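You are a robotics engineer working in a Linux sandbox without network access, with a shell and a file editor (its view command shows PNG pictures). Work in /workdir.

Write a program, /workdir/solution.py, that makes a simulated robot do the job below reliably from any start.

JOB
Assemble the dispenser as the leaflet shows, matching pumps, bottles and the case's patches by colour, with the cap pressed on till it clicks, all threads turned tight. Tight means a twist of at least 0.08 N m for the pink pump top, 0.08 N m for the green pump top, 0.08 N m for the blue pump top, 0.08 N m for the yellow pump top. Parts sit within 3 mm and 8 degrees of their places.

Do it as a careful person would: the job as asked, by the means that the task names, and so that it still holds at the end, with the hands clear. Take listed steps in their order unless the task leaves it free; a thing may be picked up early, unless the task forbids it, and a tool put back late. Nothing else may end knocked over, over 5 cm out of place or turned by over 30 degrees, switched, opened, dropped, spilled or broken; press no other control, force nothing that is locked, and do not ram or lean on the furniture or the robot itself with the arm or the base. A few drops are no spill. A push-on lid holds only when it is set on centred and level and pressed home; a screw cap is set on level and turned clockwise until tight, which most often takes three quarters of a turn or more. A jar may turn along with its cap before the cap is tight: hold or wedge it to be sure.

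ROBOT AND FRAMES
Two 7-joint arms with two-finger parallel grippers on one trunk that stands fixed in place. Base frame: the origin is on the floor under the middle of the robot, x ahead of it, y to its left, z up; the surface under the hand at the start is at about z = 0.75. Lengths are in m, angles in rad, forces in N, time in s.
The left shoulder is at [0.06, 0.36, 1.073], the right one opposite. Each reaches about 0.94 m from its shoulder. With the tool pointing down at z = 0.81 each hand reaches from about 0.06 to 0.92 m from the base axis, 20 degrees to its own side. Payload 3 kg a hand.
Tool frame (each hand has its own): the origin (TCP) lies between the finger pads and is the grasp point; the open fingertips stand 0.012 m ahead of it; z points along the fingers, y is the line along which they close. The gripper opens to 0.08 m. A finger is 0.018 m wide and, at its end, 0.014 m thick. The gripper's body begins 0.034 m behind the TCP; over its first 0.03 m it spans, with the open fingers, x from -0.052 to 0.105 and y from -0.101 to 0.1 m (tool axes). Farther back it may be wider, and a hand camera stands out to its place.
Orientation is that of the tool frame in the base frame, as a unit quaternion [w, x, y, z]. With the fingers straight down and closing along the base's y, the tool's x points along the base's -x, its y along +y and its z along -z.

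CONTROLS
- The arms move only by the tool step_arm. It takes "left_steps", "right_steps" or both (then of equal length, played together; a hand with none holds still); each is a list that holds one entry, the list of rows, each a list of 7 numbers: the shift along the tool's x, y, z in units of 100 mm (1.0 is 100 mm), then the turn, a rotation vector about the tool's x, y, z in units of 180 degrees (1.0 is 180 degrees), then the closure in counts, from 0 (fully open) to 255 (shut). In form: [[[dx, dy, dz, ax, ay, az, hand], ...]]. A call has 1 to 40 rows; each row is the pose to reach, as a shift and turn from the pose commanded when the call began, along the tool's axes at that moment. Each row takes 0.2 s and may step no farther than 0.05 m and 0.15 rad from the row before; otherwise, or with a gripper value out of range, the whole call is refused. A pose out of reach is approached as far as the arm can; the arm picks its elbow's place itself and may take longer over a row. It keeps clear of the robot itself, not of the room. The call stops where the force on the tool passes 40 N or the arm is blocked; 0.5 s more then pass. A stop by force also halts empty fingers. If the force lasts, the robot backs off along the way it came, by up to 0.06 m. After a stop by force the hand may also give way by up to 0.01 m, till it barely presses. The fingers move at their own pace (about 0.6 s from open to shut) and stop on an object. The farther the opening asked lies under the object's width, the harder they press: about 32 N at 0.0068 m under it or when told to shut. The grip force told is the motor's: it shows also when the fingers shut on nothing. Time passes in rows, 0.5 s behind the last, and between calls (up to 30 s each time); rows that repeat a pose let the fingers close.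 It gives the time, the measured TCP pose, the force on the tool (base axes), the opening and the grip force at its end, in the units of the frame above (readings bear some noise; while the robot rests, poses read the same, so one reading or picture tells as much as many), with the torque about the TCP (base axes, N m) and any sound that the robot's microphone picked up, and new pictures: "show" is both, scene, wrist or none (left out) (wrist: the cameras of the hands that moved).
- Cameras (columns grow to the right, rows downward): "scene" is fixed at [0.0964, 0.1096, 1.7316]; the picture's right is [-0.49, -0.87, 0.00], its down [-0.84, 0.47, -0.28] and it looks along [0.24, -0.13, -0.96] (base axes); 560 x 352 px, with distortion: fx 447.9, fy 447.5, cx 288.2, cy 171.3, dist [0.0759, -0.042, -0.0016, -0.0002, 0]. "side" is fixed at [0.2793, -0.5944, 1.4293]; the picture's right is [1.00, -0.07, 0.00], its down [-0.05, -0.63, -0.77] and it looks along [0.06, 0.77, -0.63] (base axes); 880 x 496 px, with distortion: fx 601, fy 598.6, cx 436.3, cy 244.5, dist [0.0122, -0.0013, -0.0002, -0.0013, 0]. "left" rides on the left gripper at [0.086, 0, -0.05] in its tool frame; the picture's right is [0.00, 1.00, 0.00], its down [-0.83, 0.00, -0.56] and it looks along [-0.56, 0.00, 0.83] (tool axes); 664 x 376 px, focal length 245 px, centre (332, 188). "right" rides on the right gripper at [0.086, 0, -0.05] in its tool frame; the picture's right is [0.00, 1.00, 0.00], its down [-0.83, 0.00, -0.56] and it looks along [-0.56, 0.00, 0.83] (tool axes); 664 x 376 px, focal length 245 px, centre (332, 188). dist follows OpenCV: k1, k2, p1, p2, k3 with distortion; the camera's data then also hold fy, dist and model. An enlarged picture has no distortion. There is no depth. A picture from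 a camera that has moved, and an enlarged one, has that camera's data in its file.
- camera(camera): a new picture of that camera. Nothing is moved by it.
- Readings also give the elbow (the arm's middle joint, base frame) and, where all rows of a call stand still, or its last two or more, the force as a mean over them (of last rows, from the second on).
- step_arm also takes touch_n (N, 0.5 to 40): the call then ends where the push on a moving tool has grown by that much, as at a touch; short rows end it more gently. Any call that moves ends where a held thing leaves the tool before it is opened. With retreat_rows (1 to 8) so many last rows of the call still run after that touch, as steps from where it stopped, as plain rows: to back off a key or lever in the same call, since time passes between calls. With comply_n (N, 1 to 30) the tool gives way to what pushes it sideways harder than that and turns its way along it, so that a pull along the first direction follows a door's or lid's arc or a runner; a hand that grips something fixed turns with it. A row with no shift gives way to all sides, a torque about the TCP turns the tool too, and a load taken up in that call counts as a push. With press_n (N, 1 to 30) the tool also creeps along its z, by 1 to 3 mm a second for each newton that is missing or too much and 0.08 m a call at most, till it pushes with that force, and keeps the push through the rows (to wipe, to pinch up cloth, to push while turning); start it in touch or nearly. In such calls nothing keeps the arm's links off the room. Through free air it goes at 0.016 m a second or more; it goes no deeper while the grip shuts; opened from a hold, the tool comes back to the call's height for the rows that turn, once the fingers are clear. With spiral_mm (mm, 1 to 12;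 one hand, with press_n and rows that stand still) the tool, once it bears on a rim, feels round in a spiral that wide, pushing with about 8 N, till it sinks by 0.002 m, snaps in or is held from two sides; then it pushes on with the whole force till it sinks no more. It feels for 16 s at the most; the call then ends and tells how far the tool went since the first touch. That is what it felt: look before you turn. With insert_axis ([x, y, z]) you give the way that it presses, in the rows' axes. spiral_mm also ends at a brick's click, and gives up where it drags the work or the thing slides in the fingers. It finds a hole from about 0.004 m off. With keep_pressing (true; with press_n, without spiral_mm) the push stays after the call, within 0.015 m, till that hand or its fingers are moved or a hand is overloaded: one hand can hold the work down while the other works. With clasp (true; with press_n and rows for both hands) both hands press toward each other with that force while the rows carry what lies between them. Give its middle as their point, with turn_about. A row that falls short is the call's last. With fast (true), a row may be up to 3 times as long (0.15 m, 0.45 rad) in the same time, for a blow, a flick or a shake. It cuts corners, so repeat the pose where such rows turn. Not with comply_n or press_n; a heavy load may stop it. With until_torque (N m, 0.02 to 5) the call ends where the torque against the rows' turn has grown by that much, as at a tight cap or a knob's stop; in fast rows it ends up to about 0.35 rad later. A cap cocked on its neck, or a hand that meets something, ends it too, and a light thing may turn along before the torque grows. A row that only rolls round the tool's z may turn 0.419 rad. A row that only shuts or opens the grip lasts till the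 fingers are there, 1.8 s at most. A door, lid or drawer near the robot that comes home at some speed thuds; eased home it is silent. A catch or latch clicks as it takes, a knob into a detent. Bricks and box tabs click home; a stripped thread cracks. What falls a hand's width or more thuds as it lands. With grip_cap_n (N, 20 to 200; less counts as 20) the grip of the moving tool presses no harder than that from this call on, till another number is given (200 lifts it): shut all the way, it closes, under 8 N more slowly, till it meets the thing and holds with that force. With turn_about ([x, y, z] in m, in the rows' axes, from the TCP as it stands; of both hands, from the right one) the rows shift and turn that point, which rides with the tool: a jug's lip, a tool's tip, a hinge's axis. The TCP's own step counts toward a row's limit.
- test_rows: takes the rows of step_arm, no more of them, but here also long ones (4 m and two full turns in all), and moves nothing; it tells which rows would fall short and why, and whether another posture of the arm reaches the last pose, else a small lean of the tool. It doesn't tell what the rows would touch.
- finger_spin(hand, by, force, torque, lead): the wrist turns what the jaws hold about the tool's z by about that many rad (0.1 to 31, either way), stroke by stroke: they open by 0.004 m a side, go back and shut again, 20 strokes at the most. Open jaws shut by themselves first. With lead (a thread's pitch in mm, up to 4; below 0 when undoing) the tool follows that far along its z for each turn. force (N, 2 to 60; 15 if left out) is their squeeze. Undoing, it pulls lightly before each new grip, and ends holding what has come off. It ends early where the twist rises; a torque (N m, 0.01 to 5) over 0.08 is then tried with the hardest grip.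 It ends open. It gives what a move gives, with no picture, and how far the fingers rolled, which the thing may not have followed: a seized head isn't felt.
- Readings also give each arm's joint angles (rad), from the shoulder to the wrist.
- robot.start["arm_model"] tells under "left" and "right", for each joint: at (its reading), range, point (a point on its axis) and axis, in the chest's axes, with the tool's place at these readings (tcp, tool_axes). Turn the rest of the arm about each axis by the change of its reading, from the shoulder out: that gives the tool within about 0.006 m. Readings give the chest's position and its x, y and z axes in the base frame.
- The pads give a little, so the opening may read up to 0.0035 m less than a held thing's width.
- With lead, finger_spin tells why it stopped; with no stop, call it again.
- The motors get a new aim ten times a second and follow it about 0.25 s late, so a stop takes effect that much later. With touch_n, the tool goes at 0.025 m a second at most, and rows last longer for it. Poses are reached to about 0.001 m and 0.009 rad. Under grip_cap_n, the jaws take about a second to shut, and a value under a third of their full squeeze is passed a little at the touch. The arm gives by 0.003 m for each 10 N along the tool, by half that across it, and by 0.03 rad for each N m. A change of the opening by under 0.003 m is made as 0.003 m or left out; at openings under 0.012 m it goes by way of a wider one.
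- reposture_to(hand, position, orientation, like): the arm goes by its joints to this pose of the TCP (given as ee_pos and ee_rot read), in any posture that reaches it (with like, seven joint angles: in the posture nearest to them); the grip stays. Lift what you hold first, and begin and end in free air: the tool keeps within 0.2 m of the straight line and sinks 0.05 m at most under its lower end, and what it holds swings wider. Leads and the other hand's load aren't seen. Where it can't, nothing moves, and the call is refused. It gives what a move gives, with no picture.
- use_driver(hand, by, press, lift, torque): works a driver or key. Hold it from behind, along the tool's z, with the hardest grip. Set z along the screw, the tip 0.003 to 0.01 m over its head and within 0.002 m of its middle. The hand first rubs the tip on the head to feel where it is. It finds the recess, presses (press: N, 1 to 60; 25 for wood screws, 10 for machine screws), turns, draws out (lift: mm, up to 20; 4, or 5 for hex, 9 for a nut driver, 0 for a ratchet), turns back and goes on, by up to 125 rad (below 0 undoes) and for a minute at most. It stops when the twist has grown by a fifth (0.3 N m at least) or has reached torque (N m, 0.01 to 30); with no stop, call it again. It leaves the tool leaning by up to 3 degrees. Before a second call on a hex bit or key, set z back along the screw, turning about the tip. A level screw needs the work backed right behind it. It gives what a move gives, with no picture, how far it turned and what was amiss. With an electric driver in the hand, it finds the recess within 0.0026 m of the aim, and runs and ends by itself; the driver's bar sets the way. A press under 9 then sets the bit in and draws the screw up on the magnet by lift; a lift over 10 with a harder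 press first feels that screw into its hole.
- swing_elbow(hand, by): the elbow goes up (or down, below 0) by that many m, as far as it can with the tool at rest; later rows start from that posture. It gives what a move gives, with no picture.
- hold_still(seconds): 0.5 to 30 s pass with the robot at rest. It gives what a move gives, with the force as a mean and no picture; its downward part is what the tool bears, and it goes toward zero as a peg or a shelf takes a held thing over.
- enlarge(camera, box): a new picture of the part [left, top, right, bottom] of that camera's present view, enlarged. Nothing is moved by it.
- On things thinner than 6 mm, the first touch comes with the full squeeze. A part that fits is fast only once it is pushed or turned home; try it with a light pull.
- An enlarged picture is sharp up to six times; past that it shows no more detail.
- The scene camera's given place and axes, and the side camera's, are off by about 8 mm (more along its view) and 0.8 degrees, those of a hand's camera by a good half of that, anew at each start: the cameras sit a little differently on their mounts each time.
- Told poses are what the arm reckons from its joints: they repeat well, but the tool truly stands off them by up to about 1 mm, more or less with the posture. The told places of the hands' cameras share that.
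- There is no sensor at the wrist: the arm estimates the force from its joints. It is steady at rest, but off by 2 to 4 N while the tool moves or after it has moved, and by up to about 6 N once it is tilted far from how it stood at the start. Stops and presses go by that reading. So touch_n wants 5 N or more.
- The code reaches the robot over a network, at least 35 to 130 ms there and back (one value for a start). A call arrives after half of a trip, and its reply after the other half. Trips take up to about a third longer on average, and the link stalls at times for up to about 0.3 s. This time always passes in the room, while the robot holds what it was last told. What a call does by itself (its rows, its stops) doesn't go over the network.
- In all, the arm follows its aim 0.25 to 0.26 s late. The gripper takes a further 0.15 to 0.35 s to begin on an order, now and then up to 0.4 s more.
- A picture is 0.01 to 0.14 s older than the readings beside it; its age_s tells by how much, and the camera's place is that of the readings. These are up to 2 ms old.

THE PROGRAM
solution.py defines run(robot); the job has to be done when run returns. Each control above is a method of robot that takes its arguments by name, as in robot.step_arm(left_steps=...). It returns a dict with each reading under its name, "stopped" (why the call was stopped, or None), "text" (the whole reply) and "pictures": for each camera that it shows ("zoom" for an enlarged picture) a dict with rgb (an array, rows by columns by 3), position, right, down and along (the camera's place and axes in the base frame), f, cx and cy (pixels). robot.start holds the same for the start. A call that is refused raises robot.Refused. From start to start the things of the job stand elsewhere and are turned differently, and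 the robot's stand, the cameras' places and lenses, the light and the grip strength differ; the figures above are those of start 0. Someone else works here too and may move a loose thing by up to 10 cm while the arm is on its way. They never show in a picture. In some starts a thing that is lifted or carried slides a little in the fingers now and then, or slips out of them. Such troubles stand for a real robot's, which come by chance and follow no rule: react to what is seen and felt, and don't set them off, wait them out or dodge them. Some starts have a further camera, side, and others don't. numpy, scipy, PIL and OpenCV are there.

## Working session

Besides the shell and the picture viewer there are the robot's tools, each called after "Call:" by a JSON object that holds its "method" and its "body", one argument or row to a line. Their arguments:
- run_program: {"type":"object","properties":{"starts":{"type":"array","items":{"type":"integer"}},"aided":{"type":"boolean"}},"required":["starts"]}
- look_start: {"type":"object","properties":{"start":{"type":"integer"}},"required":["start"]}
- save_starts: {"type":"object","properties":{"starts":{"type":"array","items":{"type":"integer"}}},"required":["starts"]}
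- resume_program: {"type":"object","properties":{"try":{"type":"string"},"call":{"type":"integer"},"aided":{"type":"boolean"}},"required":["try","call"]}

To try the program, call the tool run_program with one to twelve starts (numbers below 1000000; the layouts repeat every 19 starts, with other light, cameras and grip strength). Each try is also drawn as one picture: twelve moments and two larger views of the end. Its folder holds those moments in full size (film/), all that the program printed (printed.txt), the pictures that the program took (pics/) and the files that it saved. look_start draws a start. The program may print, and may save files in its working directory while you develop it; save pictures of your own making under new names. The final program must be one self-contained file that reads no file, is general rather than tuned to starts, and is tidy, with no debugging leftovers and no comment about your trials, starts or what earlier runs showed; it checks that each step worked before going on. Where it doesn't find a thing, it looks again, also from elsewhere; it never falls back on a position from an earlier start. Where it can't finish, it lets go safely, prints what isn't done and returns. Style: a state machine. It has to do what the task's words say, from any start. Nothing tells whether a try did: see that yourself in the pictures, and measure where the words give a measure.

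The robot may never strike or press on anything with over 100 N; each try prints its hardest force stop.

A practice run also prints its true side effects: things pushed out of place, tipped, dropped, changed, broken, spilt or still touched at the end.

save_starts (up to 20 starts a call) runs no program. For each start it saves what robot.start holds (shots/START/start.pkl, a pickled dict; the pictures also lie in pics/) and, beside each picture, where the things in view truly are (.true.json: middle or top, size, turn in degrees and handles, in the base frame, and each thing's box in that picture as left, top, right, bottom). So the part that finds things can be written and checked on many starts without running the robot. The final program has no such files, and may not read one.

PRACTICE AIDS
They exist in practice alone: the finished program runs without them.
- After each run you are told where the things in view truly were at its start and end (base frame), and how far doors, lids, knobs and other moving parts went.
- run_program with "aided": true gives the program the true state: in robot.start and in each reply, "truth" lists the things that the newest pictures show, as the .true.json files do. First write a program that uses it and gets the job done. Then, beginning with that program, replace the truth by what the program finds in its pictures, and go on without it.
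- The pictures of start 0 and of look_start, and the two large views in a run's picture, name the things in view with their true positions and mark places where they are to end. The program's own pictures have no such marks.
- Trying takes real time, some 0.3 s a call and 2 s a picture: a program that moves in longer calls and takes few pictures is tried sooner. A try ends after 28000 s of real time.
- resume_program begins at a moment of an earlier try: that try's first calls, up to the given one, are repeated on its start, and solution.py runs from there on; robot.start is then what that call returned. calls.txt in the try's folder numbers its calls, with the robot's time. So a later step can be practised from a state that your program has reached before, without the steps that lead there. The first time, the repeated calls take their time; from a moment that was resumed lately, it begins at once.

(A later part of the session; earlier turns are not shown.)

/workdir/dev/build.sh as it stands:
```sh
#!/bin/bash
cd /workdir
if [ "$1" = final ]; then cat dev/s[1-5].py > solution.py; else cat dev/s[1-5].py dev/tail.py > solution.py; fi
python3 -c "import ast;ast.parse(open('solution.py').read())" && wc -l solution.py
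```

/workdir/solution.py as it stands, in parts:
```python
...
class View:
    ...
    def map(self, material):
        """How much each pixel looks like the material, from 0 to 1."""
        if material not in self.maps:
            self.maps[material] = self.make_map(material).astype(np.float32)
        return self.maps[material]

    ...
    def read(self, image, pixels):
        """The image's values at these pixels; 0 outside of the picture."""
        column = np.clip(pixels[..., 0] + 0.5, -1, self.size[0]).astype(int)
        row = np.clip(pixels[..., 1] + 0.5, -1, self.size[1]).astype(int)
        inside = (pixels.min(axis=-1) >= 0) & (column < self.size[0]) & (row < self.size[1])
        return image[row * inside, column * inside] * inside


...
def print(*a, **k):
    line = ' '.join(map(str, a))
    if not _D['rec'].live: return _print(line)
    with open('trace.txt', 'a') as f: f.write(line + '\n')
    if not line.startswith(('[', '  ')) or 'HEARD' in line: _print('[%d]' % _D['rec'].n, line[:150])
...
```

```bash
cd /workdir; cat dev/s3.py
```

```text
# --------------------------------------------------------------------------- the table

class Leaflet:
    """The leaning leaflet, as an obstacle.  Its pose is that of the middle of its lower edge."""

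    HALF_WIDTH, LEAN, HEIGHT, DEPTH = 0.21, 0.153, 0.265, 0.195

    def __init__(self, pose, margin):
        self.pose, self.margin = pose, margin

    @classmethod
    def among(cls, points, views):
        """Find the leaning plane on which most of these points lie, then its edges in the views."""
        points = points[(points[:, 2] > TABLE + 0.02) & (points[:, 2] < TABLE + 0.3)]
        best = (0, None, None)
        for yaw in np.arange(-30, 30, 0.5) * DEG:
            foot = points[:, :2] @ [np.cos(yaw), np.sin(yaw)] - (points[:, 2] - TABLE) * cls.LEAN / cls.HEIGHT
            on_plane = np.abs(foot - foot[::5, None]) < 2 * MM
            if on_plane.size and on_plane.sum(axis=1).max() > best[0]:
                chosen = on_plane[on_plane.sum(axis=1).argmax()]
                best = (chosen.sum(), upright(Z * TABLE, yaw) @ Pose(X * np.median(foot[chosen])), chosen)
        count, pose, chosen = best
        if count < 30:
            return None
        along = np.sort(pose.inverse().apply(points[chosen])[:, 1])
        within = np.searchsorted(along, along + 2 * cls.HALF_WIDTH)
        first = (within - np.arange(len(along))).argmax()
        pose = pose @ Pose(Y * (along[first] + along[within[first] - 1]) / 2)
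        face = np.array([(share * cls.LEAN, side * cls.HALF_WIDTH, share * cls.HEIGHT)
                         for share, side in ((0, -1), (0, 1), (1, 1), (1, -1))])
        sheet = Shape([Solid(None, face + X * MM, face + X * 2 * MM)],
                      [Mark("plain", face, unit(np.array([-cls.HEIGHT, 0, cls.LEAN])))])
        guesses = [pose @ Pose(Y * aside) for aside in np.arange(-40, 41, 10) * MM]
        found, quality = max((fit(sheet, guess, views, (2, 5, 0, 0, 0, 0.3), axes=pose.rot) for guess in guesses),
                             key=lambda result: result[1])
        return cls(found, 0.01) if quality > 0.45 else cls(pose, 0.03)

    def height(self, points):
        """Its height over the table above these points."""
        back, along = np.moveaxis(self.pose.inverse().apply(points)[..., :2], -1, 0)
        covered = (np.abs(along) < self.HALF_WIDTH + self.margin) & (back > 0) & (back < self.DEPTH)
        return covered * (np.minimum(back / self.LEAN, 1) * self.HEIGHT + 2 * MM)


class Table:
    """What is known about the things on the table, and the ways to find them in pictures."""

    def __init__(self):
        self.leaflet = None
        self.bare = None
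        self.board = Thing("board", board_shape(), 0.4)
        self.rack = Thing("rack", rack_shape(), 0.45)
        self.case = Thing("case", case_shape(), 0.42)
        self.cap = Thing("cap", cap_shape(), 0.57)
        self.bottles = {colour: Thing(colour + " bottle", bottle_shape(colour), colour=colour) for colour in COLOURS}
        self.pumps = {colour: Thing(colour + " pump", pump_shape(colour), colour=colour) for colour in COLOURS}
        self.tight = set()

    def all_things(self):
        return [self.board, self.rack, self.case, *self.bottles.values(), *self.pumps.values(), self.cap]

    def things(self, *but):
        """The things on the table whose poses are known."""
        return [thing for thing in self.all_things()
                if thing.pose is not None and not thing.held and thing not in but]

    def opaque(self, *but):
        return self.things(self.cap, *but)

    def is_pump(self, thing):
        return thing in self.pumps.values()

    def is_dispenser(self, thing):
        """Is it a bottle with its pump screwed tight?"""
        return thing.colour in self.tight

    def home(self, thing):
        """What the thing goes into, and its place there."""
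        if thing is self.cap:
            return self.case, Z * CAP_SEAT
        if self.is_pump(thing):
            return self.bottles[thing.colour], Z * PUMP_LOOSE
        return self.case, np.array([*np.multiply(CELLS[thing.colour], CELL_OFFSET), CASE_FLOOR])

    def at_home(self, thing):
        host, place = self.home(thing)
        known = self.things()
        return (thing in known and host in known and thing.stands
                and np.linalg.norm(host.pose.apply(place) - thing.pose.pos) < 7 * MM)

    def note_arrivals(self):
        """A pump on its bottle is one thing with it from now on, and a dispenser goes along with the case."""
        for colour, bottle in self.bottles.items():
            pump = self.pumps.get(colour)
            if pump is not None and self.at_home(pump):
                nozzle = pump.pose.yaw - THREAD_TURN - bottle.pose.yaw      # where it will point once it is tight
                bottle.put(spun(bottle.pose, nozzle - wrap(nozzle, 90 * DEG)))
                bottle.shape = dispenser_shape(colour, PUMP_LOOSE)
                del self.pumps[colour]
            elif self.is_dispenser(bottle) and self.at_home(bottle):
                bottle.put(Pose(self.home(bottle)[1]), self.case)

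    def in_socket(self, thing):
        if thing not in self.things() or not thing.stands:
            return False
        gaps = self.board.pose.apply(SOCKETS) - thing.pose.pos
        return np.linalg.norm(gaps[:, :2], axis=1).min() < 12 * MM and abs(gaps[0, 2]) < 6 * MM

    def strays(self):
        """Bottles that go into sockets ahead of their turn: those that could be knocked over,
        and those that lie where the dispensers in the case would bar the hand."""
        return [bottle for bottle in self.bottles.values()
                if bottle.pose is not None and not self.is_dispenser(bottle) and not self.in_socket(bottle)
                and (bottle.stands or np.linalg.norm(bottle.middle - (self.case.pose or Pose()).pos) < 0.14)]

    def remoteness(self, points):
        """How far these points are from the middle of the work."""
        return np.linalg.norm(points - self.board.pose.pos - [0, -0.08, 0], axis=-1)

    def allowed(self, points):
        """Where a thing of the job may be: near the board, and not just a picture on the leaflet."""
        if self.board.pose is None:
            return np.linalg.norm(points - [0.5, 0, TABLE], axis=1) < 0.65
        near = self.remoteness(points) < 0.5
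        if self.leaflet is None:
            return near
        sheet = self.leaflet.height(points)
        return near & (sheet < np.maximum(0.02, points[:, 2] - TABLE - 0.012))

    def rested(self, thing, pose):
        """The pose as it must be if the thing stands or lies flat on a known top; otherwise None."""
        if pose.tilt < 7 * DEG:
            rot = turn(Z * pose.yaw)
        elif abs(pose.tilt - 90 * DEG) < 5 * DEG and not self.is_pump(thing):
            rot = lying(heading(pose.axis))
        else:
            return None
        level = Pose(pose.apply(thing.shape.middle) - rot @ thing.shape.middle, rot)
        foot = level.pos[2] if pose.tilt < 7 * DEG else level.apply(thing.shape.points)[:, 2].min()
        rise = min(TABLE + np.array([0, BOARD_TOP, RACK_TOP]) - foot, key=abs)
        return level.shifted(Z * rise) if abs(rise) < 4.5 * MM else None

    def measure(self, thing, guess, views, shift=3, others=()):
        """Fit a thing near a guess that may be off by that many mm.

        Returns its pose and the share of its edges that were found."""
        def fitted(start, *spread):
            return fit(thing.shape, start, views, spread, self.opaque(thing) + list(others),
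                       start.apply(thing.shape.middle))

        yaw = 0 if self.is_pump(thing) else shift * MM / np.abs(thing.shape.points[:, :2]).max() / DEG
        tries = []
        if guess.tilt > 25 * DEG:
            yaw = 2 * shift
            pose, quality = fitted(guess, shift, shift, 2, 4, 4, yaw)
            tries.append((levelled(pose, DEG if self.is_pump(thing) else 90 * DEG), quality))
        elif thing not in (self.board, self.rack, self.case):
            tries.append(fitted(guess, shift, shift, 1.5, 3, 3, yaw))
        rested = self.rested(thing, tries[0][0] if tries else guess)
        if rested is not None:
            pose, quality = fitted(rested, shift, shift, 0, 0, 0, yaw)
            tries.append((pose, quality + 0.08))
        return max(tries, key=lambda result: result[1], default=(guess, 0.0))

    def confirm(self, thing, views, shift=3, others=()):
        """Is the thing still about where it was?  If so, note its pose as it is now seen."""
        pose, quality = self.measure(thing, thing.pose, views, shift, others)
        if quality >= thing.least_quality:
            thing.put(pose)
        return quality >= thing.least_quality

    def in_sight(self, thing, view, others):
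        edges = visible_edges(thing.shape, thing.pose, view, self.opaque(thing) + list(others))
        return sum(len(points) for _, points, _, _ in edges) >= 25

    def height_error(self, views):
        """How much higher than they are the standing things appear in these views."""
        rises = [fit(thing.shape, thing.pose, views, (3, 3, 3, 0, 0, 0), self.opaque(thing))[0].pos - thing.pose.pos
                 for thing in self.opaque() if thing.pose.tilt < 0.01 * DEG]
        return np.mean(rises, axis=0)[2] if len(rises) > 3 else 0.0

    def find(self, thing, views):
        """Search the views for a thing, and note its pose, or None."""
        thing.put(None)
        best, shift = 0, 8 if thing in (self.board, self.rack) else 4
        for score, guess in self.candidates(thing, views):
            pose, quality = self.measure(thing, guess, views, shift)
            if thing is not self.board:
                quality -= max(0, self.remoteness(pose.pos) - 0.4) + 0.05 * (pose.tilt > 25 * DEG)
            if score > 0.4 and quality >= thing.least_quality and score + quality > best:
                best = score + quality
                thing.put(pose)

    def update(self, views):
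        """Bring all that lies free on the table up to date."""
        free = [thing for thing in self.all_things() if thing.host is None]
        lost = [thing for thing in free if thing.pose is None or not self.confirm(thing, views)]
        for thing in lost:
            thing.put(None)
        for thing in lost:
            if thing is self.board or self.board.pose is not None:
                self.find(thing, views)
        if self.board.pose is not None:
            self.note_arrivals()
            self.bare = BareTable(self, views)

    def candidates(self, thing, views):
        """Likely poses of a thing, with their scores."""
        ways = np.arange(0, 360, 15) * DEG
        floors = [TABLE, TABLE + BOARD_TOP]

        def found(floors, turns, count=3, **options):
            explained = [] if thing is self.board else self.opaque(self.board, self.rack)
            explained += [self.board] * (thing is self.rack)
            return search(thing.shape, floors, np.array(turns), views, self.allowed, explained, count, **options)

        if thing in (self.board, self.rack):
            return found([TABLE], [turn(Z * yaw) for yaw in np.arange(-80, 81, 10) * DEG], 4, effort=4)
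        if thing is self.case:
            return found([TABLE] + floors, [turn(Z * way) for way in ways])
        host, place = self.home(thing)
        at_home = [(0.5, host.pose @ Pose(place))] if thing.handled and host.pose is not None else []
        if thing is self.cap:
            return at_home + self.cap_candidates(views)
        if self.is_pump(thing):
            rot = (self.rack.pose or Pose()).rot
            likely = [(score, Pose(pose.pos, rot)) for score, pose in found([TABLE + RACK_TOP - PUMP_TUBE], [rot], 2)]
        else:
            likely = found(floors, [np.eye(3)], 2)
            likely += [(score, spun(pose, yaw * DEG)) for score, pose in likely[:1] for yaw in (30, 60)]
        likely += found(floors, [lying(way) for way in ways])
        if thing.handled or max([score for score, _ in likely], default=0) < 0.7:
            slants = [turn(Z * way) @ turn(Y * tilt * DEG) for way in ways for tilt in range(15, 175, 12)]
            tops = TABLE + np.array([0, 0, BOARD_TOP, SOCKET_TOP, CASE_RIM - 0.015, CASE_RIM, RACK_TOP])
            leaning = found(tops, slants, leaning=True, effort=4)
            for score, pose in leaning[:1]:         # the spots tell little of which end is which, and of its roll
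                ends = (pose, pose.turned(pose.rot[:, 1] * np.pi, pose.apply(thing.shape.middle)))
                leaning += [(score, spun(end, roll * DEG)) for end in ends for roll in (0, 30, 60)][1:]
            likely += leaning
        return at_home + likely

    def cap_candidates(self, views):
        """The cap has no colour of its own, so its outline is tried all over the table."""
        board = self.board
        local = block(range(-220, 160, 5), range(-400, 300, 5), [0])
        local = local[self.allowed(board.pose.apply(local) + X * 0.038)]
        for thing in self.opaque(board):
            own = (thing.pose.inverse() @ board.pose).apply(local)
            nearest = np.clip(own, thing.shape.points.min(axis=0), thing.shape.points.max(axis=0))
            local = local[np.linalg.norm(own - nearest, axis=1) > 0.02]
        half = board.shape.points.max(axis=0)
        outward = (local - np.clip(local, -half, half)) @ board.pose.rot.T
        gap = np.linalg.norm(outward, axis=1, keepdims=True)
        slope = (gap < 0.04) * BOARD_TOP / (gap + 0.035)        # it leans where it overhangs the board
        places = np.tile(board.pose.apply(local) + Z * slope * 0.035, (9, 1))
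        rotations = np.vstack([turn(np.cross(Z, unit(outward)) * slope) @ turn(Z * yaw)
                               for yaw in np.arange(0, 90, 10) * DEG])
        wide = [view for view in views if view.focal < 1.5 * FOCAL]
        scores = outline_scores(self.cap.shape, places, rotations, wide, self.opaque(board))
        return [(scores[i], Pose(places[i], rotations[i]))
                for i in distinct(scores, places, rotations[:, :, 2], 0.015, 10)]


class BareTable:
    """A map, in 1 mm cells, of where the pictures show nothing but the table's top."""

    SIZE, COARSE = np.array([800, 1200]), 4

    def __init__(self, table, views):
        self.corner = table.board.pose.pos[:2] - [0.35, 0.7]
        cells = np.indices(self.SIZE // self.COARSE).transpose(1, 2, 0) * self.COARSE + self.COARSE / 2
        self.points = np.dstack([self.corner + cells * MM, np.full(cells.shape[:2], TABLE)])
        solids = [piece for thing in table.things() for piece in thing.pieces]
        votes = seen = 0
        for view in views:
            plain = cv2.GaussianBlur(view.map("plain"), (0, 0), 1.0)
            light = plain[..., 0]
            rough = np.hypot(cv2.Sobel(light, -1, 1, 0), cv2.Sobel(light, -1, 0, 1)) / 8
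            even = (cv2.dilate(rough, np.ones((3, 3))) < 0.025) & (np.hypot(plain[..., 1], plain[..., 2]) < 0.12)
            even &= light > np.percentile(light, 80) - 0.9
            pixels = view.project(self.points)
            in_sight = view.read(view.without(view.map("open"), solids), pixels)
            votes, seen = votes + in_sight * view.read(even, pixels), seen + in_sight
        bare = (votes > 0.6 * seen).astype(np.uint8)
        self.mask = np.kron(bare, np.ones((self.COARSE, self.COARSE), np.uint8))
        for thing in table.things(table.board, table.rack):     # what they hide or shade is bare, too
            cv2.fillConvexPoly(self.mask, self.outline(thing.points), 1)
            cv2.polylines(self.mask, [self.outline(thing.points)], True, 1, 70)

    def cells(self, points):
        return np.clip(((points[..., :2] - self.corner) / MM).astype(int), 0, self.SIZE - 1)

    def outline(self, points):
        return cv2.convexHull(self.cells(points)[:, ::-1].astype(np.int32))


class Relief:
    """The height of everything on the table, for keeping the hand and its load clear."""

    MARGINS = np.array([1.5, 3, 6, 12]) * MM
    UNKNOWN = 0.03                  # the height taken for whatever else lies on the table

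    def __init__(self, table, without=None):
        self.bare, self.remoteness = table.bare, table.remoteness
        heights = np.where(self.bare.mask, 0, self.UNKNOWN).astype(np.float32)
        pieces = [piece for thing in table.things(without) for piece in thing.pieces]
        for points in sorted(pieces, key=lambda points: points[:, 2].max()):
            cv2.fillConvexPoly(heights, self.bare.outline(points), float(points[:, 2].max() - TABLE))
        if table.leaflet is not None:
            sheet = np.kron(table.leaflet.height(self.bare.points), np.ones((self.bare.COARSE,) * 2))
            heights = np.maximum(heights, sheet.astype(np.float32))
        self.heights, self.grown, grown_by = heights, [], 0
        for margin in self.MARGINS:
            more = int(margin / MM) - grown_by
            heights = cv2.dilate(heights, cv2.getStructuringElement(cv2.MORPH_ELLIPSE, (2 * more + 1,) * 2))
            self.grown.append(heights + TABLE + margin)
            grown_by += more

    def lift(self, points, level=-1):
        """How far these points must rise to be clear by that level's margin."""
        row, column = self.bare.cells(points).T
        return (self.grown[level][row, column] - points[:, 2]).max()

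    def blocked(self, points):
        """The share of these points that lie inside of something."""
        row, column = self.bare.cells(points).T
        return np.mean(self.heights[row, column] + TABLE > points[:, 2])

    def level(self, points):
        """How many of the margins these points keep."""
        row, column = self.bare.cells(points).T
        return sum((grown[row, column] <= points[:, 2]).all() for grown in self.grown)

    def free_spots(self, radius, near, count):
        """Places on the bare table with that much room round them, the nearest first."""
        room = cv2.distanceTransform((self.heights == 0).astype(np.uint8), cv2.DIST_L2, 5)[::30, ::30]
        spots = np.argwhere(room * MM > radius) * 30 * MM + self.bare.corner
        spots = np.c_[spots, np.full(len(spots), TABLE)]
        spots = spots[self.remoteness(spots) < 0.42]
        return spots[np.argsort(np.linalg.norm(spots - near, axis=1))[:count]]
```

```bash
cd /workdir; dev/build.sh final; python3 - <<'EOF'
import re
s=open('solution.py').read()
for n in set(re.findall(r'^(?:def |class |    def )?([A-Za-z_]\w*)\s*(?:=|\(|:)',s,re.M))|set(re.findall(r'\b[A-Z][A-Z_]{3,}\b',s)):
    if len(re.findall(r'\b'+n+r'\b',s))==1 and not n.startswith('__'): print('unused',n)
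print(max(map(len,s.splitlines())))
EOF
cp solution.py dev/final_v1.py
```

```text
2081 solution.py
unused CASE_DIVIDER
unused INTER_LINEAR
unused CAP_HEIGHT
unused COLLAR_RADIUS
unused BORDER_REPLICATE
unused BOTTLE_HEIGHT
unused MORPH_ELLIPSE
unused BOTTLE_HALF
126
```

Call:
{"method": "run_program", "body": {
  "starts": [190,194,195,197,199,203,204,205,206,207]
}}

```text
start 190: the program ran to its end; ended at 645 s after 303 calls; force stops 0; side effects: none; picture: runs/023_start190/film.png
truly, at the start (base frame, m): dispenser case middle [0.423, 0.054, 0.78], turned -96.0 degrees; pink travel bottle middle [0.406, 0.194, 0.806], turned -101.0 degrees; green travel bottle middle [0.426, 0.3, 0.806], turned -101.0 degrees; blue travel bottle middle [0.427, 0.125, 0.806], turned 100.0 degrees; yellow travel bottle middle [0.416, 0.247, 0.806], turned -101.0 degrees; pink pump top middle [0.379, -0.102, 0.819], turned -93.0 degrees; green pump top middle [0.374, -0.21, 0.819], turned -93.0 degrees; blue pump top middle [0.381, -0.048, 0.819], turned -93.0 degrees; yellow pump top middle [0.376, -0.156, 0.819], turned -93.0 degrees; dispenser cap middle [0.32, 0.217, 0.796], turned -120.0 degrees; hand soap pump middle [0.776, -0.136, 0.937], slid to -0.0 (shut 0.0, open 0.013); hand soap bottle collar middle [0.784, -0.143, 0.836], turned -132.0 degrees; hand soap bottle middle [0.784, -0.143, 0.828], turned -132.0 degrees; round cap middle [0.783, -0.05, 0.829], turned -82.0 degrees; dispenser leaflet middle [0.596, 0.068, 0.883], turned -88.0 degrees; pointed cap middle [0.777, -0.015, 0.841], turned -90.0 degrees
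truly, at the end (base frame, m): dispenser case middle [0.419, 0.056, 0.78], turned -94.0 degrees; pink travel bottle middle [0.407, 0.07, 0.797], turned -95.0 degrees; green travel bottle middle [0.406, 0.045, 0.797], turned -94.0 degrees; blue travel bottle middle [0.431, 0.043, 0.797], turned -4.0 degrees; yellow travel bottle middle [0.433, 0.069, 0.797], turned -94.0 degrees; pink pump top middle [0.407, 0.07, 0.813], turned -94.0 degrees; green pump top middle [0.405, 0.045, 0.813], turned -94.0 degrees; blue pump top middle [0.43, 0.043, 0.813], turned -96.0 degrees; yellow pump top middle [0.433, 0.069, 0.813], turned -93.0 degrees; dispenser cap middle [0.419, 0.056, 0.835], turned -94.0 degrees; dispenser leaflet middle [0.596, 0.068, 0.883], turned -88.0 degrees; pump rack middle [0.378, -0.129, 0.794], turned -93.0 degrees; bottle board middle [0.371, 0.228, 0.763], turned -101.0 degrees; right desk drawer middle [0.44, 0.047, 0.649], slid to 0.0 (shut 0.0, open 0.35); hand soap pump middle [0.776, -0.136, 0.937], slid to -0.0 (shut 0.0, open 0.013); hand soap bottle collar middle [0.784, -0.143, 0.836], turned -132.0 degrees
truly, parts that move: hand soap pump slides from 0 (shut) to 13 (open) mm: -0 at the start, -0 to -0 on the way, -0 at the end; right desk drawer slides from 0 (shut) to 350 (open) mm: 0 at the start, 0 to 0 on the way, 0 at the end
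The dispenser is assembled.

start 194: the program ran to its end; ended at 791 s after 419 calls; force stops 0; side effects: none; picture: runs/023_start194/film.png
truly, at the start (base frame, m): dispenser case middle [0.415, -0.06, 0.78], turned -78.0 degrees; pink travel bottle middle [0.393, 0.115, 0.806], turned 49.0 degrees; green travel bottle middle [0.436, 0.221, 0.762], turned -150.0 degrees; blue travel bottle middle [0.376, 0.047, 0.806], turned -77.0 degrees; yellow travel bottle middle [0.352, 0.152, 0.806], turned -77.0 degrees; pink pump top middle [0.372, -0.21, 0.819], turned -82.0 degrees; green pump top middle [0.386, -0.317, 0.819], turned -82.0 degrees; blue pump top middle [0.365, -0.157, 0.819], turned -82.0 degrees; yellow pump top middle [0.379, -0.264, 0.819], turned -82.0 degrees; dispenser cap middle [0.259, 0.064, 0.796], turned 156.0 degrees; hand soap pump middle [0.726, -0.236, 0.937], slid to -0.0 (shut 0.0, open 0.013); hand soap bottle collar middle [0.734, -0.243, 0.836], turned -132.0 degrees; crumpled tissue middle [0.622, 0.269, 0.757], its own corners [[0.555, 0.282, 0.76], [0.608, 0.205, 0.758], [0.688, 0.249, 0.756], [0.653, 0.336, 0.755]], 74% lying open; pump rack middle [0.376, -0.237, 0.794], turned -82.0 degrees; dispenser leaflet middle [0.565, -0.06, 0.883], turned -90.0 degrees; hand soap bottle middle [0.734, -0.243, 0.828], turned -132.0 degrees
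truly, at the end (base frame, m): dispenser case middle [0.428, -0.054, 0.78], turned -78.0 degrees; pink travel bottle middle [0.413, -0.045, 0.797], turned 12.0 degrees; green travel bottle middle [0.417, -0.07, 0.797], turned -168.0 degrees; blue travel bottle middle [0.443, -0.065, 0.797], turned -78.0 degrees; yellow travel bottle middle [0.437, -0.039, 0.797], turned -78.0 degrees; pink pump top middle [0.412, -0.045, 0.813], turned -76.0 degrees; green pump top middle [0.417, -0.07, 0.813], turned -78.0 degrees; blue pump top middle [0.442, -0.065, 0.813], turned -77.0 degrees; yellow pump top middle [0.437, -0.039, 0.813], turned -77.0 degrees; dispenser cap middle [0.428, -0.054, 0.835], turned -168.0 degrees; dispenser leaflet middle [0.565, -0.06, 0.883], turned -90.0 degrees; pump rack middle [0.376, -0.237, 0.794], turned -82.0 degrees; bottle board middle [0.32, 0.122, 0.763], turned -81.0 degrees; hand soap pump middle [0.726, -0.236, 0.937], slid to -0.0 (shut 0.0, open 0.013); round cap middle [0.733, -0.15, 0.829], turned -82.0 degrees; right desk drawer middle [0.39, -0.053, 0.649], slid to 0.0 (shut 0.0, open 0.35)
truly, parts that move: hand soap pump slides from 0 (shut) to 13 (open) mm: -0 at the start, -0 to -0 on the way, -0 at the end; sprayer button slides from 0 (shut) to 4 (open) mm: -0 at the start, -0 to -0 on the way, -0 at the end; right desk drawer slides from 0 (shut) to 350 (open) mm: 0 at the start, 0 to 0 on the way, 0 at the end; left desk drawer slides from 0 (shut) to 350 (open) mm: 0 at the start, 0 to 0 on the way, 0 at the end
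Setback (move the green bottle to the case): the case is not where it was
Setback (move the green bottle to the case): the case is not to be seen
Setback (move the green bottle to the case): the case is not to be seen
The dispenser is assembled.

start 195: the program ran to its end; ended at 687 s after 342 calls; force stops 0; side effects: none; picture: runs/023_start195/film.png
truly, at the start (base frame, m): dispenser case middle [0.383, 0.093, 0.78], turned -104.0 degrees; pink travel bottle middle [0.387, 0.241, 0.806], turned -100.0 degrees; green travel bottle middle [0.445, 0.43, 0.762], turned -106.0 degrees; blue travel bottle middle [0.377, 0.188, 0.806], turned -100.0 degrees; yellow travel bottle middle [0.396, 0.295, 0.806], turned -100.0 degrees; pink pump top middle [0.353, -0.075, 0.819], turned -99.0 degrees; green pump top middle [0.337, -0.182, 0.819], turned -99.0 degrees; blue pump top middle [0.361, -0.022, 0.819], turned -99.0 degrees; yellow pump top middle [0.345, -0.129, 0.819], turned -99.0 degrees; dispenser cap middle [0.328, 0.366, 0.796], turned 169.0 degrees; hand soap pump middle [0.726, -0.086, 0.937], slid to -0.0 (shut 0.0, open 0.013); hand soap bottle collar middle [0.734, -0.093, 0.836], turned -132.0 degrees; hand soap bottle middle [0.734, -0.093, 0.828], turned -132.0 degrees; bottle board middle [0.352, 0.275, 0.763], turned -100.0 degrees; crumpled tissue middle [0.622, 0.419, 0.757], its own corners [[0.555, 0.432, 0.76], [0.608, 0.355, 0.758], [0.688, 0.399, 0.756], [0.653, 0.486, 0.755]], 74% lying open; round cap middle [0.734, 0.0, 0.829], turned -82.0 degrees
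truly, at the end (base frame, m): dispenser case middle [0.383, 0.094, 0.78], turned -103.0 degrees; pink travel bottle middle [0.373, 0.109, 0.797], turned -103.0 degrees; green travel bottle middle [0.367, 0.085, 0.797], turned -102.0 degrees; blue travel bottle middle [0.393, 0.079, 0.797], turned -103.0 degrees; yellow travel bottle middle [0.398, 0.103, 0.797], turned -102.0 degrees; pink pump top middle [0.372, 0.109, 0.813], turned -102.0 degrees; green pump top middle [0.367, 0.085, 0.813], turned -106.0 degrees; blue pump top middle [0.393, 0.079, 0.813], turned -99.0 degrees; yellow pump top middle [0.398, 0.103, 0.813], turned -97.0 degrees; dispenser cap middle [0.383, 0.094, 0.835], turned 168.0 degrees; dispenser leaflet middle [0.565, 0.09, 0.883], turned -90.0 degrees; pump rack middle [0.349, -0.102, 0.794], turned -99.0 degrees; bottle board middle [0.352, 0.274, 0.763], turned -102.0 degrees; right desk drawer middle [0.39, 0.097, 0.649], slid to 0.0 (shut 0.0, open 0.35); hand soap pump middle [0.726, -0.086, 0.937], slid to -0.0 (shut 0.0, open 0.013); hand soap bottle collar middle [0.734, -0.093, 0.836], turned -132.0 degrees
truly, parts that move: hand soap pump slides from 0 (shut) to 13 (open) mm: -0 at the start, -0 to -0 on the way, -0 at the end; right desk drawer slides from 0 (shut) to 350 (open) mm: 0 at the start, 0 to 0 on the way, 0 at the end
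The dispenser is assembled.

start 197: the program ran to its end; ended at 644 s after 305 calls; force stops 0; side effects: none; picture: runs/023_start197/film.png
truly, at the start (base frame, m): dispenser case middle [0.398, -0.018, 0.78], turned -97.0 degrees; pink travel bottle middle [0.385, 0.138, 0.806], turned -83.0 degrees; green travel bottle middle [0.373, 0.246, 0.806], turned -83.0 degrees; blue travel bottle middle [0.392, 0.085, 0.806], turned -83.0 degrees; yellow travel bottle middle [0.415, 0.206, 0.806], turned -28.0 degrees; pink pump top middle [0.358, -0.161, 0.819], turned -99.0 degrees; green pump top middle [0.342, -0.268, 0.819], turned -99.0 degrees; blue pump top middle [0.367, -0.108, 0.819], turned -99.0 degrees; yellow pump top middle [0.35, -0.214, 0.819], turned -99.0 degrees; dispenser cap middle [0.248, 0.133, 0.793], turned -31.0 degrees; hand soap pump middle [0.726, -0.186, 0.937], slid to -0.0 (shut 0.0, open 0.013); pump rack middle [0.355, -0.188, 0.794], turned -99.0 degrees; hand soap bottle collar middle [0.734, -0.193, 0.836], turned -132.0 degrees; dispenser leaflet middle [0.555, 0.017, 0.883], turned -91.0 degrees; crumpled tissue middle [0.622, 0.319, 0.757], its own corners [[0.555, 0.332, 0.76], [0.608, 0.255, 0.758], [0.688, 0.299, 0.756], [0.653, 0.386, 0.755]], 74% lying open; hand soap bottle middle [0.734, -0.193, 0.828], turned -132.0 degrees
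truly, at the end (base frame, m): dispenser case middle [0.395, -0.021, 0.78], turned -97.0 degrees; pink travel bottle middle [0.384, -0.006, 0.797], turned -97.0 degrees; green travel bottle middle [0.381, -0.032, 0.797], turned -97.0 degrees; blue travel bottle middle [0.407, -0.035, 0.797], turned -97.0 degrees; yellow travel bottle middle [0.41, -0.009, 0.797], turned -97.0 degrees; pink pump top middle [0.384, -0.006, 0.813], turned -93.0 degrees; green pump top middle [0.381, -0.032, 0.813], turned -96.0 degrees; blue pump top middle [0.407, -0.035, 0.813], turned -92.0 degrees; yellow pump top middle [0.41, -0.009, 0.813], turned -92.0 degrees; dispenser cap middle [0.395, -0.021, 0.835], turned -7.0 degrees; dispenser leaflet middle [0.555, 0.017, 0.883], turned -91.0 degrees; pump rack middle [0.355, -0.188, 0.794], turned -99.0 degrees; bottle board middle [0.342, 0.16, 0.763], turned -84.0 degrees; right desk drawer middle [0.39, -0.003, 0.649], slid to 0.0 (shut 0.0, open 0.35); hand soap pump middle [0.726, -0.186, 0.937], slid to -0.0 (shut 0.0, open 0.013); hand soap bottle collar middle [0.734, -0.193, 0.836], turned -132.0 degrees
truly, parts that move: hand soap pump slides from 0 (shut) to 13 (open) mm: -0 at the start, -0 to -0 on the way, -0 at the end; lamp neck turns from -25 (shut) to 20 (open) degrees: 0 at the start, 0 to 0 on the way, 0 at the end; sprayer button slides from 0 (shut) to 4 (open) mm: -0 at the start, -0 to -0 on the way, -0 at the end; right desk drawer slides from 0 (shut) to 350 (open) mm: 0 at the start, 0 to 0 on the way, 0 at the end
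The dispenser is assembled.

start 199: the program ran to its end; ended at 623 s after 342 calls; force stops 0; side effects: none; picture: runs/023_start199/film.png
truly, at the start (base frame, m): dispenser case middle [0.413, -0.01, 0.78], turned -71.0 degrees; pink travel bottle middle [0.431, 0.144, 0.806], turned -92.0 degrees; green travel bottle middle [0.475, 0.245, 0.806], turned 128.0 degrees; blue travel bottle middle [0.463, 0.073, 0.806], turned 80.0 degrees; yellow travel bottle middle [0.467, 0.199, 0.806], turned -65.0 degrees; pink pump top middle [0.375, -0.159, 0.819], turned -86.0 degrees; green pump top middle [0.382, -0.267, 0.819], turned -86.0 degrees; blue pump top middle [0.371, -0.105, 0.819], turned -86.0 degrees; yellow pump top middle [0.378, -0.213, 0.819], turned -86.0 degrees; dispenser cap middle [0.318, 0.113, 0.796], turned -140.0 degrees; hand soap pump middle [0.776, -0.186, 0.937], slid to -0.0 (shut 0.0, open 0.013); pump rack middle [0.377, -0.186, 0.794], turned -86.0 degrees; hand soap bottle collar middle [0.784, -0.193, 0.836], turned -132.0 degrees; dispenser leaflet middle [0.601, -0.003, 0.883], turned -90.0 degrees; crumpled tissue middle [0.672, 0.319, 0.757], its own corners [[0.605, 0.332, 0.76], [0.658, 0.255, 0.758], [0.738, 0.299, 0.756], [0.703, 0.386, 0.755]], 74% lying open; leather pouch middle [0.803, 0.098, 0.789]
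truly, at the end (base frame, m): dispenser case middle [0.414, -0.009, 0.78], turned -72.0 degrees; pink travel bottle middle [0.397, -0.001, 0.797], turned -162.0 degrees; green travel bottle middle [0.405, -0.025, 0.797], turned 18.0 degrees; blue travel bottle middle [0.43, -0.017, 0.797], turned 18.0 degrees; yellow travel bottle middle [0.422, 0.007, 0.797], turned -162.0 degrees; pink pump top middle [0.397, -0.001, 0.813], turned -71.0 degrees; green pump top middle [0.404, -0.025, 0.813], turned -71.0 degrees; blue pump top middle [0.43, -0.017, 0.813], turned -71.0 degrees; yellow pump top middle [0.422, 0.007, 0.813], turned -72.0 degrees; dispenser cap middle [0.414, -0.009, 0.835], turned -162.0 degrees; dispenser leaflet middle [0.601, -0.003, 0.883], turned -90.0 degrees; pump rack middle [0.377, -0.186, 0.794], turned -86.0 degrees; bottle board middle [0.393, 0.172, 0.763], turned -92.0 degrees; right desk drawer middle [0.44, -0.003, 0.649], slid to 0.0 (shut 0.0, open 0.35); hand soap pump middle [0.776, -0.186, 0.937], slid to -0.0 (shut 0.0, open 0.013); round cap middle [0.783, -0.1, 0.829], turned -82.0 degrees
truly, parts that move: hand soap pump slides from 0 (shut) to 13 (open) mm: -0 at the start, -0 to -0 on the way, -0 at the end; right desk drawer slides from 0 (shut) to 350 (open) mm: 0 at the start, 0 to 0 on the way, 0 at the end
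The dispenser is assembled.

start 203: the program ran to its end; ended at 626 s after 325 calls; force stops 0; side effects: none; picture: runs/023_start203/film.png
truly, at the start (base frame, m): dispenser case middle [0.427, 0.082, 0.78], turned -97.0 degrees; pink travel bottle middle [0.417, 0.242, 0.806], turned -95.0 degrees; green travel bottle middle [0.398, 0.379, 0.806], turned -123.0 degrees; blue travel bottle middle [0.412, 0.188, 0.806], turned -95.0 degrees; yellow travel bottle middle [0.422, 0.296, 0.806], turned -95.0 degrees; pink pump top middle [0.402, -0.075, 0.819], turned -101.0 degrees; green pump top middle [0.38, -0.181, 0.819], turned -101.0 degrees; blue pump top middle [0.412, -0.022, 0.819], turned -101.0 degrees; yellow pump top middle [0.391, -0.128, 0.819], turned -101.0 degrees; dispenser cap middle [0.309, 0.318, 0.796], turned 90.0 degrees; hand soap pump middle [0.776, -0.086, 0.937], slid to -0.0 (shut 0.0, open 0.013); hand soap bottle collar middle [0.784, -0.093, 0.836], turned -132.0 degrees; dispenser leaflet middle [0.595, 0.09, 0.883], turned -93.0 degrees; crumpled tissue middle [0.672, 0.419, 0.757], its own corners [[0.605, 0.432, 0.76], [0.658, 0.355, 0.758], [0.738, 0.399, 0.756], [0.703, 0.486, 0.755]], 74% lying open; hand soap bottle middle [0.784, -0.093, 0.828], turned -132.0 degrees; pump rack middle [0.397, -0.101, 0.794], turned -101.0 degrees
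truly, at the end (base frame, m): dispenser case middle [0.427, 0.083, 0.78], turned -97.0 degrees; pink travel bottle middle [0.416, 0.097, 0.797], turned -98.0 degrees; green travel bottle middle [0.412, 0.072, 0.797], turned -7.0 degrees; blue travel bottle middle [0.437, 0.069, 0.797], turned -98.0 degrees; yellow travel bottle middle [0.441, 0.094, 0.797], turned -97.0 degrees; pink pump top middle [0.415, 0.097, 0.813], turned -92.0 degrees; green pump top middle [0.411, 0.072, 0.813], turned -91.0 degrees; blue pump top middle [0.437, 0.069, 0.813], turned -97.0 degrees; yellow pump top middle [0.441, 0.094, 0.813], turned -93.0 degrees; dispenser cap middle [0.427, 0.083, 0.835], turned 83.0 degrees; dispenser leaflet middle [0.595, 0.09, 0.883], turned -93.0 degrees; pump rack middle [0.397, -0.101, 0.794], turned -101.0 degrees; bottle board middle [0.38, 0.272, 0.763], turned -95.0 degrees; right desk drawer middle [0.44, 0.097, 0.649], slid to 0.0 (shut 0.0, open 0.35); pointed cap middle [0.777, 0.035, 0.841], turned -90.0 degrees; round cap middle [0.784, 0.0, 0.829], turned -82.0 degrees
truly, parts that move: hand soap pump slides from 0 (shut) to 13 (open) mm: -0 at the start, -0 to -0 on the way, -0 at the end; right desk drawer slides from 0 (shut) to 350 (open) mm: 0 at the start, 0 to 0 on the way, 0 at the end; left desk drawer slides from 0 (shut) to 350 (open) mm: 0 at the start, 0 to 0 on the way, 0 at the end
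The dispenser is assembled.

start 204: the program ran to its end; ended at 567 s after 311 calls; force stops 0; side effects: none; picture: runs/023_start204/film.png
truly, at the start (base frame, m): dispenser case middle [0.377, -0.037, 0.78], turned -61.0 degrees; pink travel bottle middle [0.385, 0.113, 0.806], turned -99.0 degrees; green travel bottle middle [0.403, 0.22, 0.806], turned -99.0 degrees; blue travel bottle middle [0.413, 0.063, 0.806], turned 112.0 degrees; yellow travel bottle middle [0.394, 0.167, 0.806], turned -99.0 degrees; pink pump top middle [0.329, -0.227, 0.819], turned -94.0 degrees; green pump top middle [0.322, -0.334, 0.819], turned -94.0 degrees; blue pump top middle [0.332, -0.173, 0.819], turned -94.0 degrees; yellow pump top middle [0.325, -0.28, 0.819], turned -94.0 degrees; dispenser cap middle [0.25, 0.115, 0.794], turned 111.0 degrees; hand soap pump middle [0.726, -0.236, 0.937], slid to -0.0 (shut 0.0, open 0.013); dispenser leaflet middle [0.56, -0.082, 0.883], turned -90.0 degrees; crumpled tissue middle [0.622, 0.269, 0.757], its own corners [[0.555, 0.282, 0.76], [0.608, 0.205, 0.758], [0.688, 0.249, 0.756], [0.653, 0.336, 0.755]], 74% lying open; hand soap bottle middle [0.734, -0.243, 0.828], turned -132.0 degrees; USB plug middle [0.766, 0.196, 0.758], turned 82.0 degrees; hair tie middle [0.685, 0.365, 0.752]
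truly, at the end (base frame, m): dispenser case middle [0.376, -0.033, 0.78], turned -62.0 degrees; pink travel bottle middle [0.359, -0.028, 0.797], turned -152.0 degrees; green travel bottle middle [0.371, -0.05, 0.797], turned -152.0 degrees; blue travel bottle middle [0.393, -0.038, 0.797], turned 27.0 degrees; yellow travel bottle middle [0.382, -0.015, 0.797], turned -62.0 degrees; pink pump top middle [0.358, -0.028, 0.813], turned -57.0 degrees; green pump top middle [0.37, -0.051, 0.813], turned -61.0 degrees; blue pump top middle [0.393, -0.039, 0.813], turned -58.0 degrees; yellow pump top middle [0.381, -0.016, 0.813], turned -63.0 degrees; dispenser cap middle [0.376, -0.033, 0.835], turned 118.0 degrees; dispenser leaflet middle [0.56, -0.082, 0.883], turned -90.0 degrees; bottle board middle [0.349, 0.147, 0.763], turned -100.0 degrees; pump rack middle [0.327, -0.254, 0.794], turned -94.0 degrees; right desk drawer middle [0.39, -0.053, 0.649], slid to 0.0 (shut 0.0, open 0.35); hand soap pump middle [0.726, -0.236, 0.937], slid to -0.0 (shut 0.0, open 0.013); saline bottle middle [0.726, -0.115, 0.787], turned -90.0 degrees
truly, parts that move: hand soap pump slides from 0 (shut) to 13 (open) mm: -0 at the start, -0 to -0 on the way, -0 at the end; sprayer button slides from 0 (shut) to 4 (open) mm: -0 at the start, -0 to -0 on the way, -0 at the end; lamp neck turns from -25 (shut) to 20 (open) degrees: 0 at the start, 0 to 0 on the way, 0 at the end; right desk drawer slides from 0 (shut) to 350 (open) mm: 0 at the start, 0 to 0 on the way, 0 at the end
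The dispenser is assembled.

start 205: the program ran to its end; ended at 671 s after 337 calls; force stops 0; side effects: none; picture: runs/023_start205/film.png
truly, at the start (base frame, m): dispenser case middle [0.392, -0.117, 0.78], turned -91.0 degrees; pink travel bottle middle [0.359, 0.031, 0.806], turned -107.0 degrees; green travel bottle middle [0.363, 0.153, 0.806], turned 2.0 degrees; blue travel bottle middle [0.343, -0.021, 0.806], turned -107.0 degrees; yellow travel bottle middle [0.402, 0.073, 0.806], turned 72.0 degrees; pink pump top middle [0.334, -0.272, 0.819], turned -77.0 degrees; green pump top middle [0.359, -0.377, 0.819], turned -77.0 degrees; blue pump top middle [0.321, -0.219, 0.819], turned -77.0 degrees; yellow pump top middle [0.346, -0.324, 0.819], turned -77.0 degrees; dispenser cap middle [0.262, 0.069, 0.796], turned -31.0 degrees; dispenser leaflet middle [0.562, -0.105, 0.883], turned -89.0 degrees; pump rack middle [0.34, -0.298, 0.794], turned -77.0 degrees; clear sprayer hood middle [0.795, -0.115, 0.844], turned -80.0 degrees; sprayer button middle [0.795, -0.115, 0.845], slid to -0.0 (shut 0.0, open 0.004); sprayer top middle [0.795, -0.115, 0.798], turned -80.0 degrees; hand soap pump middle [0.726, -0.286, 0.937], slid to -0.0 (shut 0.0, open 0.013)
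truly, at the end (base frame, m): dispenser case middle [0.393, -0.122, 0.78], turned -96.0 degrees; pink travel bottle middle [0.381, -0.107, 0.797], turned -96.0 degrees; green travel bottle middle [0.379, -0.133, 0.797], turned -96.0 degrees; blue travel bottle middle [0.405, -0.135, 0.797], turned -96.0 degrees; yellow travel bottle middle [0.407, -0.11, 0.797], turned 84.0 degrees; pink pump top middle [0.381, -0.107, 0.813], turned -95.0 degrees; green pump top middle [0.378, -0.133, 0.813], turned -94.0 degrees; blue pump top middle [0.404, -0.135, 0.813], turned -91.0 degrees; yellow pump top middle [0.407, -0.11, 0.813], turned -95.0 degrees; dispenser cap middle [0.393, -0.122, 0.835], turned -6.0 degrees; dispenser leaflet middle [0.562, -0.105, 0.883], turned -89.0 degrees; pump rack middle [0.34, -0.297, 0.794], turned -77.0 degrees; bottle board middle [0.328, 0.07, 0.763], turned -108.0 degrees; right desk drawer middle [0.39, -0.103, 0.649], slid to 0.0 (shut 0.0, open 0.35); hand soap pump middle [0.726, -0.286, 0.937], slid to -0.0 (shut 0.0, open 0.013); hand soap bottle collar middle [0.734, -0.293, 0.836], turned -132.0 degrees
truly, parts that move: sprayer button slides from 0 (shut) to 4 (open) mm: -0 at the start, -0 to -0 on the way, -0 at the end; hand soap pump slides from 0 (shut) to 13 (open) mm: -0 at the start, -0 to -0 on the way, -0 at the end; right desk drawer slides from 0 (shut) to 350 (open) mm: 0 at the start, 0 to 0 on the way, 0 at the end
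The dispenser is assembled.

start 206: the program ran to its end; ended at 626 s after 307 calls; force stops 0; side effects: none; picture: runs/023_start206/film.png
truly, at the start (base frame, m): dispenser case middle [0.466, -0.015, 0.78], turned -86.0 degrees; pink travel bottle middle [0.488, 0.164, 0.806], turned -83.0 degrees; green travel bottle middle [0.506, 0.29, 0.806], turned 31.0 degrees; blue travel bottle middle [0.495, 0.11, 0.806], turned -83.0 degrees; yellow travel bottle middle [0.481, 0.217, 0.806], turned -83.0 degrees; pink pump top middle [0.437, -0.172, 0.819], turned -85.0 degrees; green pump top middle [0.447, -0.28, 0.819], turned -85.0 degrees; blue pump top middle [0.433, -0.118, 0.819], turned -85.0 degrees; yellow pump top middle [0.442, -0.226, 0.819], turned -85.0 degrees; dispenser cap middle [0.367, 0.184, 0.796], turned 157.0 degrees; pump rack middle [0.44, -0.199, 0.794], turned -85.0 degrees; bottle board middle [0.445, 0.185, 0.763], turned -83.0 degrees; hand soap pump middle [0.826, -0.186, 0.937], slid to -0.0 (shut 0.0, open 0.013); crumpled tissue middle [0.722, 0.319, 0.757], its own corners [[0.655, 0.332, 0.76], [0.708, 0.255, 0.758], [0.788, 0.299, 0.756], [0.753, 0.386, 0.755]], 74% lying open; dispenser leaflet middle [0.658, -0.01, 0.883], turned -91.0 degrees; hand soap bottle collar middle [0.834, -0.193, 0.836], turned -132.0 degrees
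truly, at the end (base frame, m): dispenser case middle [0.465, -0.015, 0.78], turned -85.0 degrees; pink travel bottle middle [0.45, -0.003, 0.797], turned -86.0 degrees; green travel bottle middle [0.453, -0.029, 0.797], turned -85.0 degrees; blue travel bottle middle [0.478, -0.026, 0.797], turned -85.0 degrees; yellow travel bottle middle [0.477, -0.001, 0.797], turned -85.0 degrees; pink pump top middle [0.45, -0.003, 0.813], turned -84.0 degrees; green pump top middle [0.452, -0.029, 0.813], turned -83.0 degrees; blue pump top middle [0.478, -0.026, 0.813], turned -82.0 degrees; yellow pump top middle [0.476, -0.001, 0.813], turned -83.0 degrees; dispenser cap middle [0.465, -0.015, 0.835], turned -175.0 degrees; dispenser leaflet middle [0.658, -0.01, 0.883], turned -91.0 degrees; pump rack middle [0.44, -0.199, 0.794], turned -85.0 degrees; bottle board middle [0.444, 0.185, 0.763], turned -84.0 degrees; right desk drawer middle [0.49, -0.003, 0.649], slid to 0.0 (shut 0.0, open 0.35); hand soap pump middle [0.826, -0.186, 0.937], slid to -0.0 (shut 0.0, open 0.013); round cap middle [0.833, -0.1, 0.829], turned -82.0 degrees
truly, parts that move: hand soap pump slides from 0 (shut) to 13 (open) mm: -0 at the start, -0 to -0 on the way, -0 at the end; right desk drawer slides from 0 (shut) to 350 (open) mm: 0 at the start, 0 to 0 on the way, 0 at the end
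The dispenser is assembled.

start 207: the program ran to its end; ended at 625 s after 333 calls; force stops 0; side effects: none; picture: runs/023_start207/film.png
truly, at the start (base frame, m): dispenser case middle [0.4, -0.053, 0.78], turned -89.0 degrees; pink travel bottle middle [0.393, 0.098, 0.806], turned -79.0 degrees; green travel bottle middle [0.405, 0.186, 0.806], turned -131.0 degrees; blue travel bottle middle [0.403, 0.045, 0.806], turned -79.0 degrees; yellow travel bottle middle [0.419, 0.146, 0.806], turned 14.0 degrees; pink pump top middle [0.334, -0.216, 0.819], turned -92.0 degrees; green pump top middle [0.33, -0.324, 0.819], turned -92.0 degrees; blue pump top middle [0.337, -0.162, 0.819], turned -92.0 degrees; yellow pump top middle [0.332, -0.27, 0.819], turned -92.0 degrees; dispenser cap middle [0.264, 0.056, 0.794], turned 149.0 degrees; hand soap pump middle [0.726, -0.236, 0.937], slid to -0.0 (shut 0.0, open 0.013); hand soap bottle collar middle [0.734, -0.243, 0.836], turned -132.0 degrees; dispenser leaflet middle [0.565, -0.06, 0.883], turned -90.0 degrees; pump rack middle [0.334, -0.243, 0.794], turned -92.0 degrees; leather pouch middle [0.753, 0.048, 0.789]; clear sprayer hood middle [0.795, -0.065, 0.844], turned -80.0 degrees
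truly, at the end (base frame, m): dispenser case middle [0.401, -0.054, 0.78], turned -88.0 degrees; pink travel bottle middle [0.388, -0.041, 0.797], turned -88.0 degrees; green travel bottle middle [0.389, -0.068, 0.797], turned 92.0 degrees; blue travel bottle middle [0.415, -0.066, 0.797], turned -88.0 degrees; yellow travel bottle middle [0.414, -0.04, 0.797], turned 92.0 degrees; pink pump top middle [0.388, -0.041, 0.813], turned -83.0 degrees; green pump top middle [0.389, -0.068, 0.813], turned -83.0 degrees; blue pump top middle [0.415, -0.066, 0.813], turned -90.0 degrees; yellow pump top middle [0.414, -0.04, 0.813], turned -84.0 degrees; dispenser cap middle [0.401, -0.054, 0.835], turned -178.0 degrees; dispenser leaflet middle [0.565, -0.06, 0.883], turned -90.0 degrees; pump rack middle [0.334, -0.243, 0.794], turned -92.0 degrees; bottle board middle [0.348, 0.116, 0.763], turned -81.0 degrees; right desk drawer middle [0.39, -0.053, 0.649], slid to 0.0 (shut 0.0, open 0.35); pointed cap middle [0.726, -0.115, 0.841], turned -90.0 degrees; hand soap pump middle [0.726, -0.236, 0.937], slid to -0.0 (shut 0.0, open 0.013)
truly, parts that move: hand soap pump slides from 0 (shut) to 13 (open) mm: -0 at the start, -0 to -0 on the way, -0 at the end; sprayer button slides from 0 (shut) to 4 (open) mm: -0 at the start, -0 to -0 on the way, -0 at the end; right desk drawer slides from 0 (shut) to 350 (open) mm: 0 at the start, 0 to 0 on the way, 0 at the end
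The dispenser is assembled.
```

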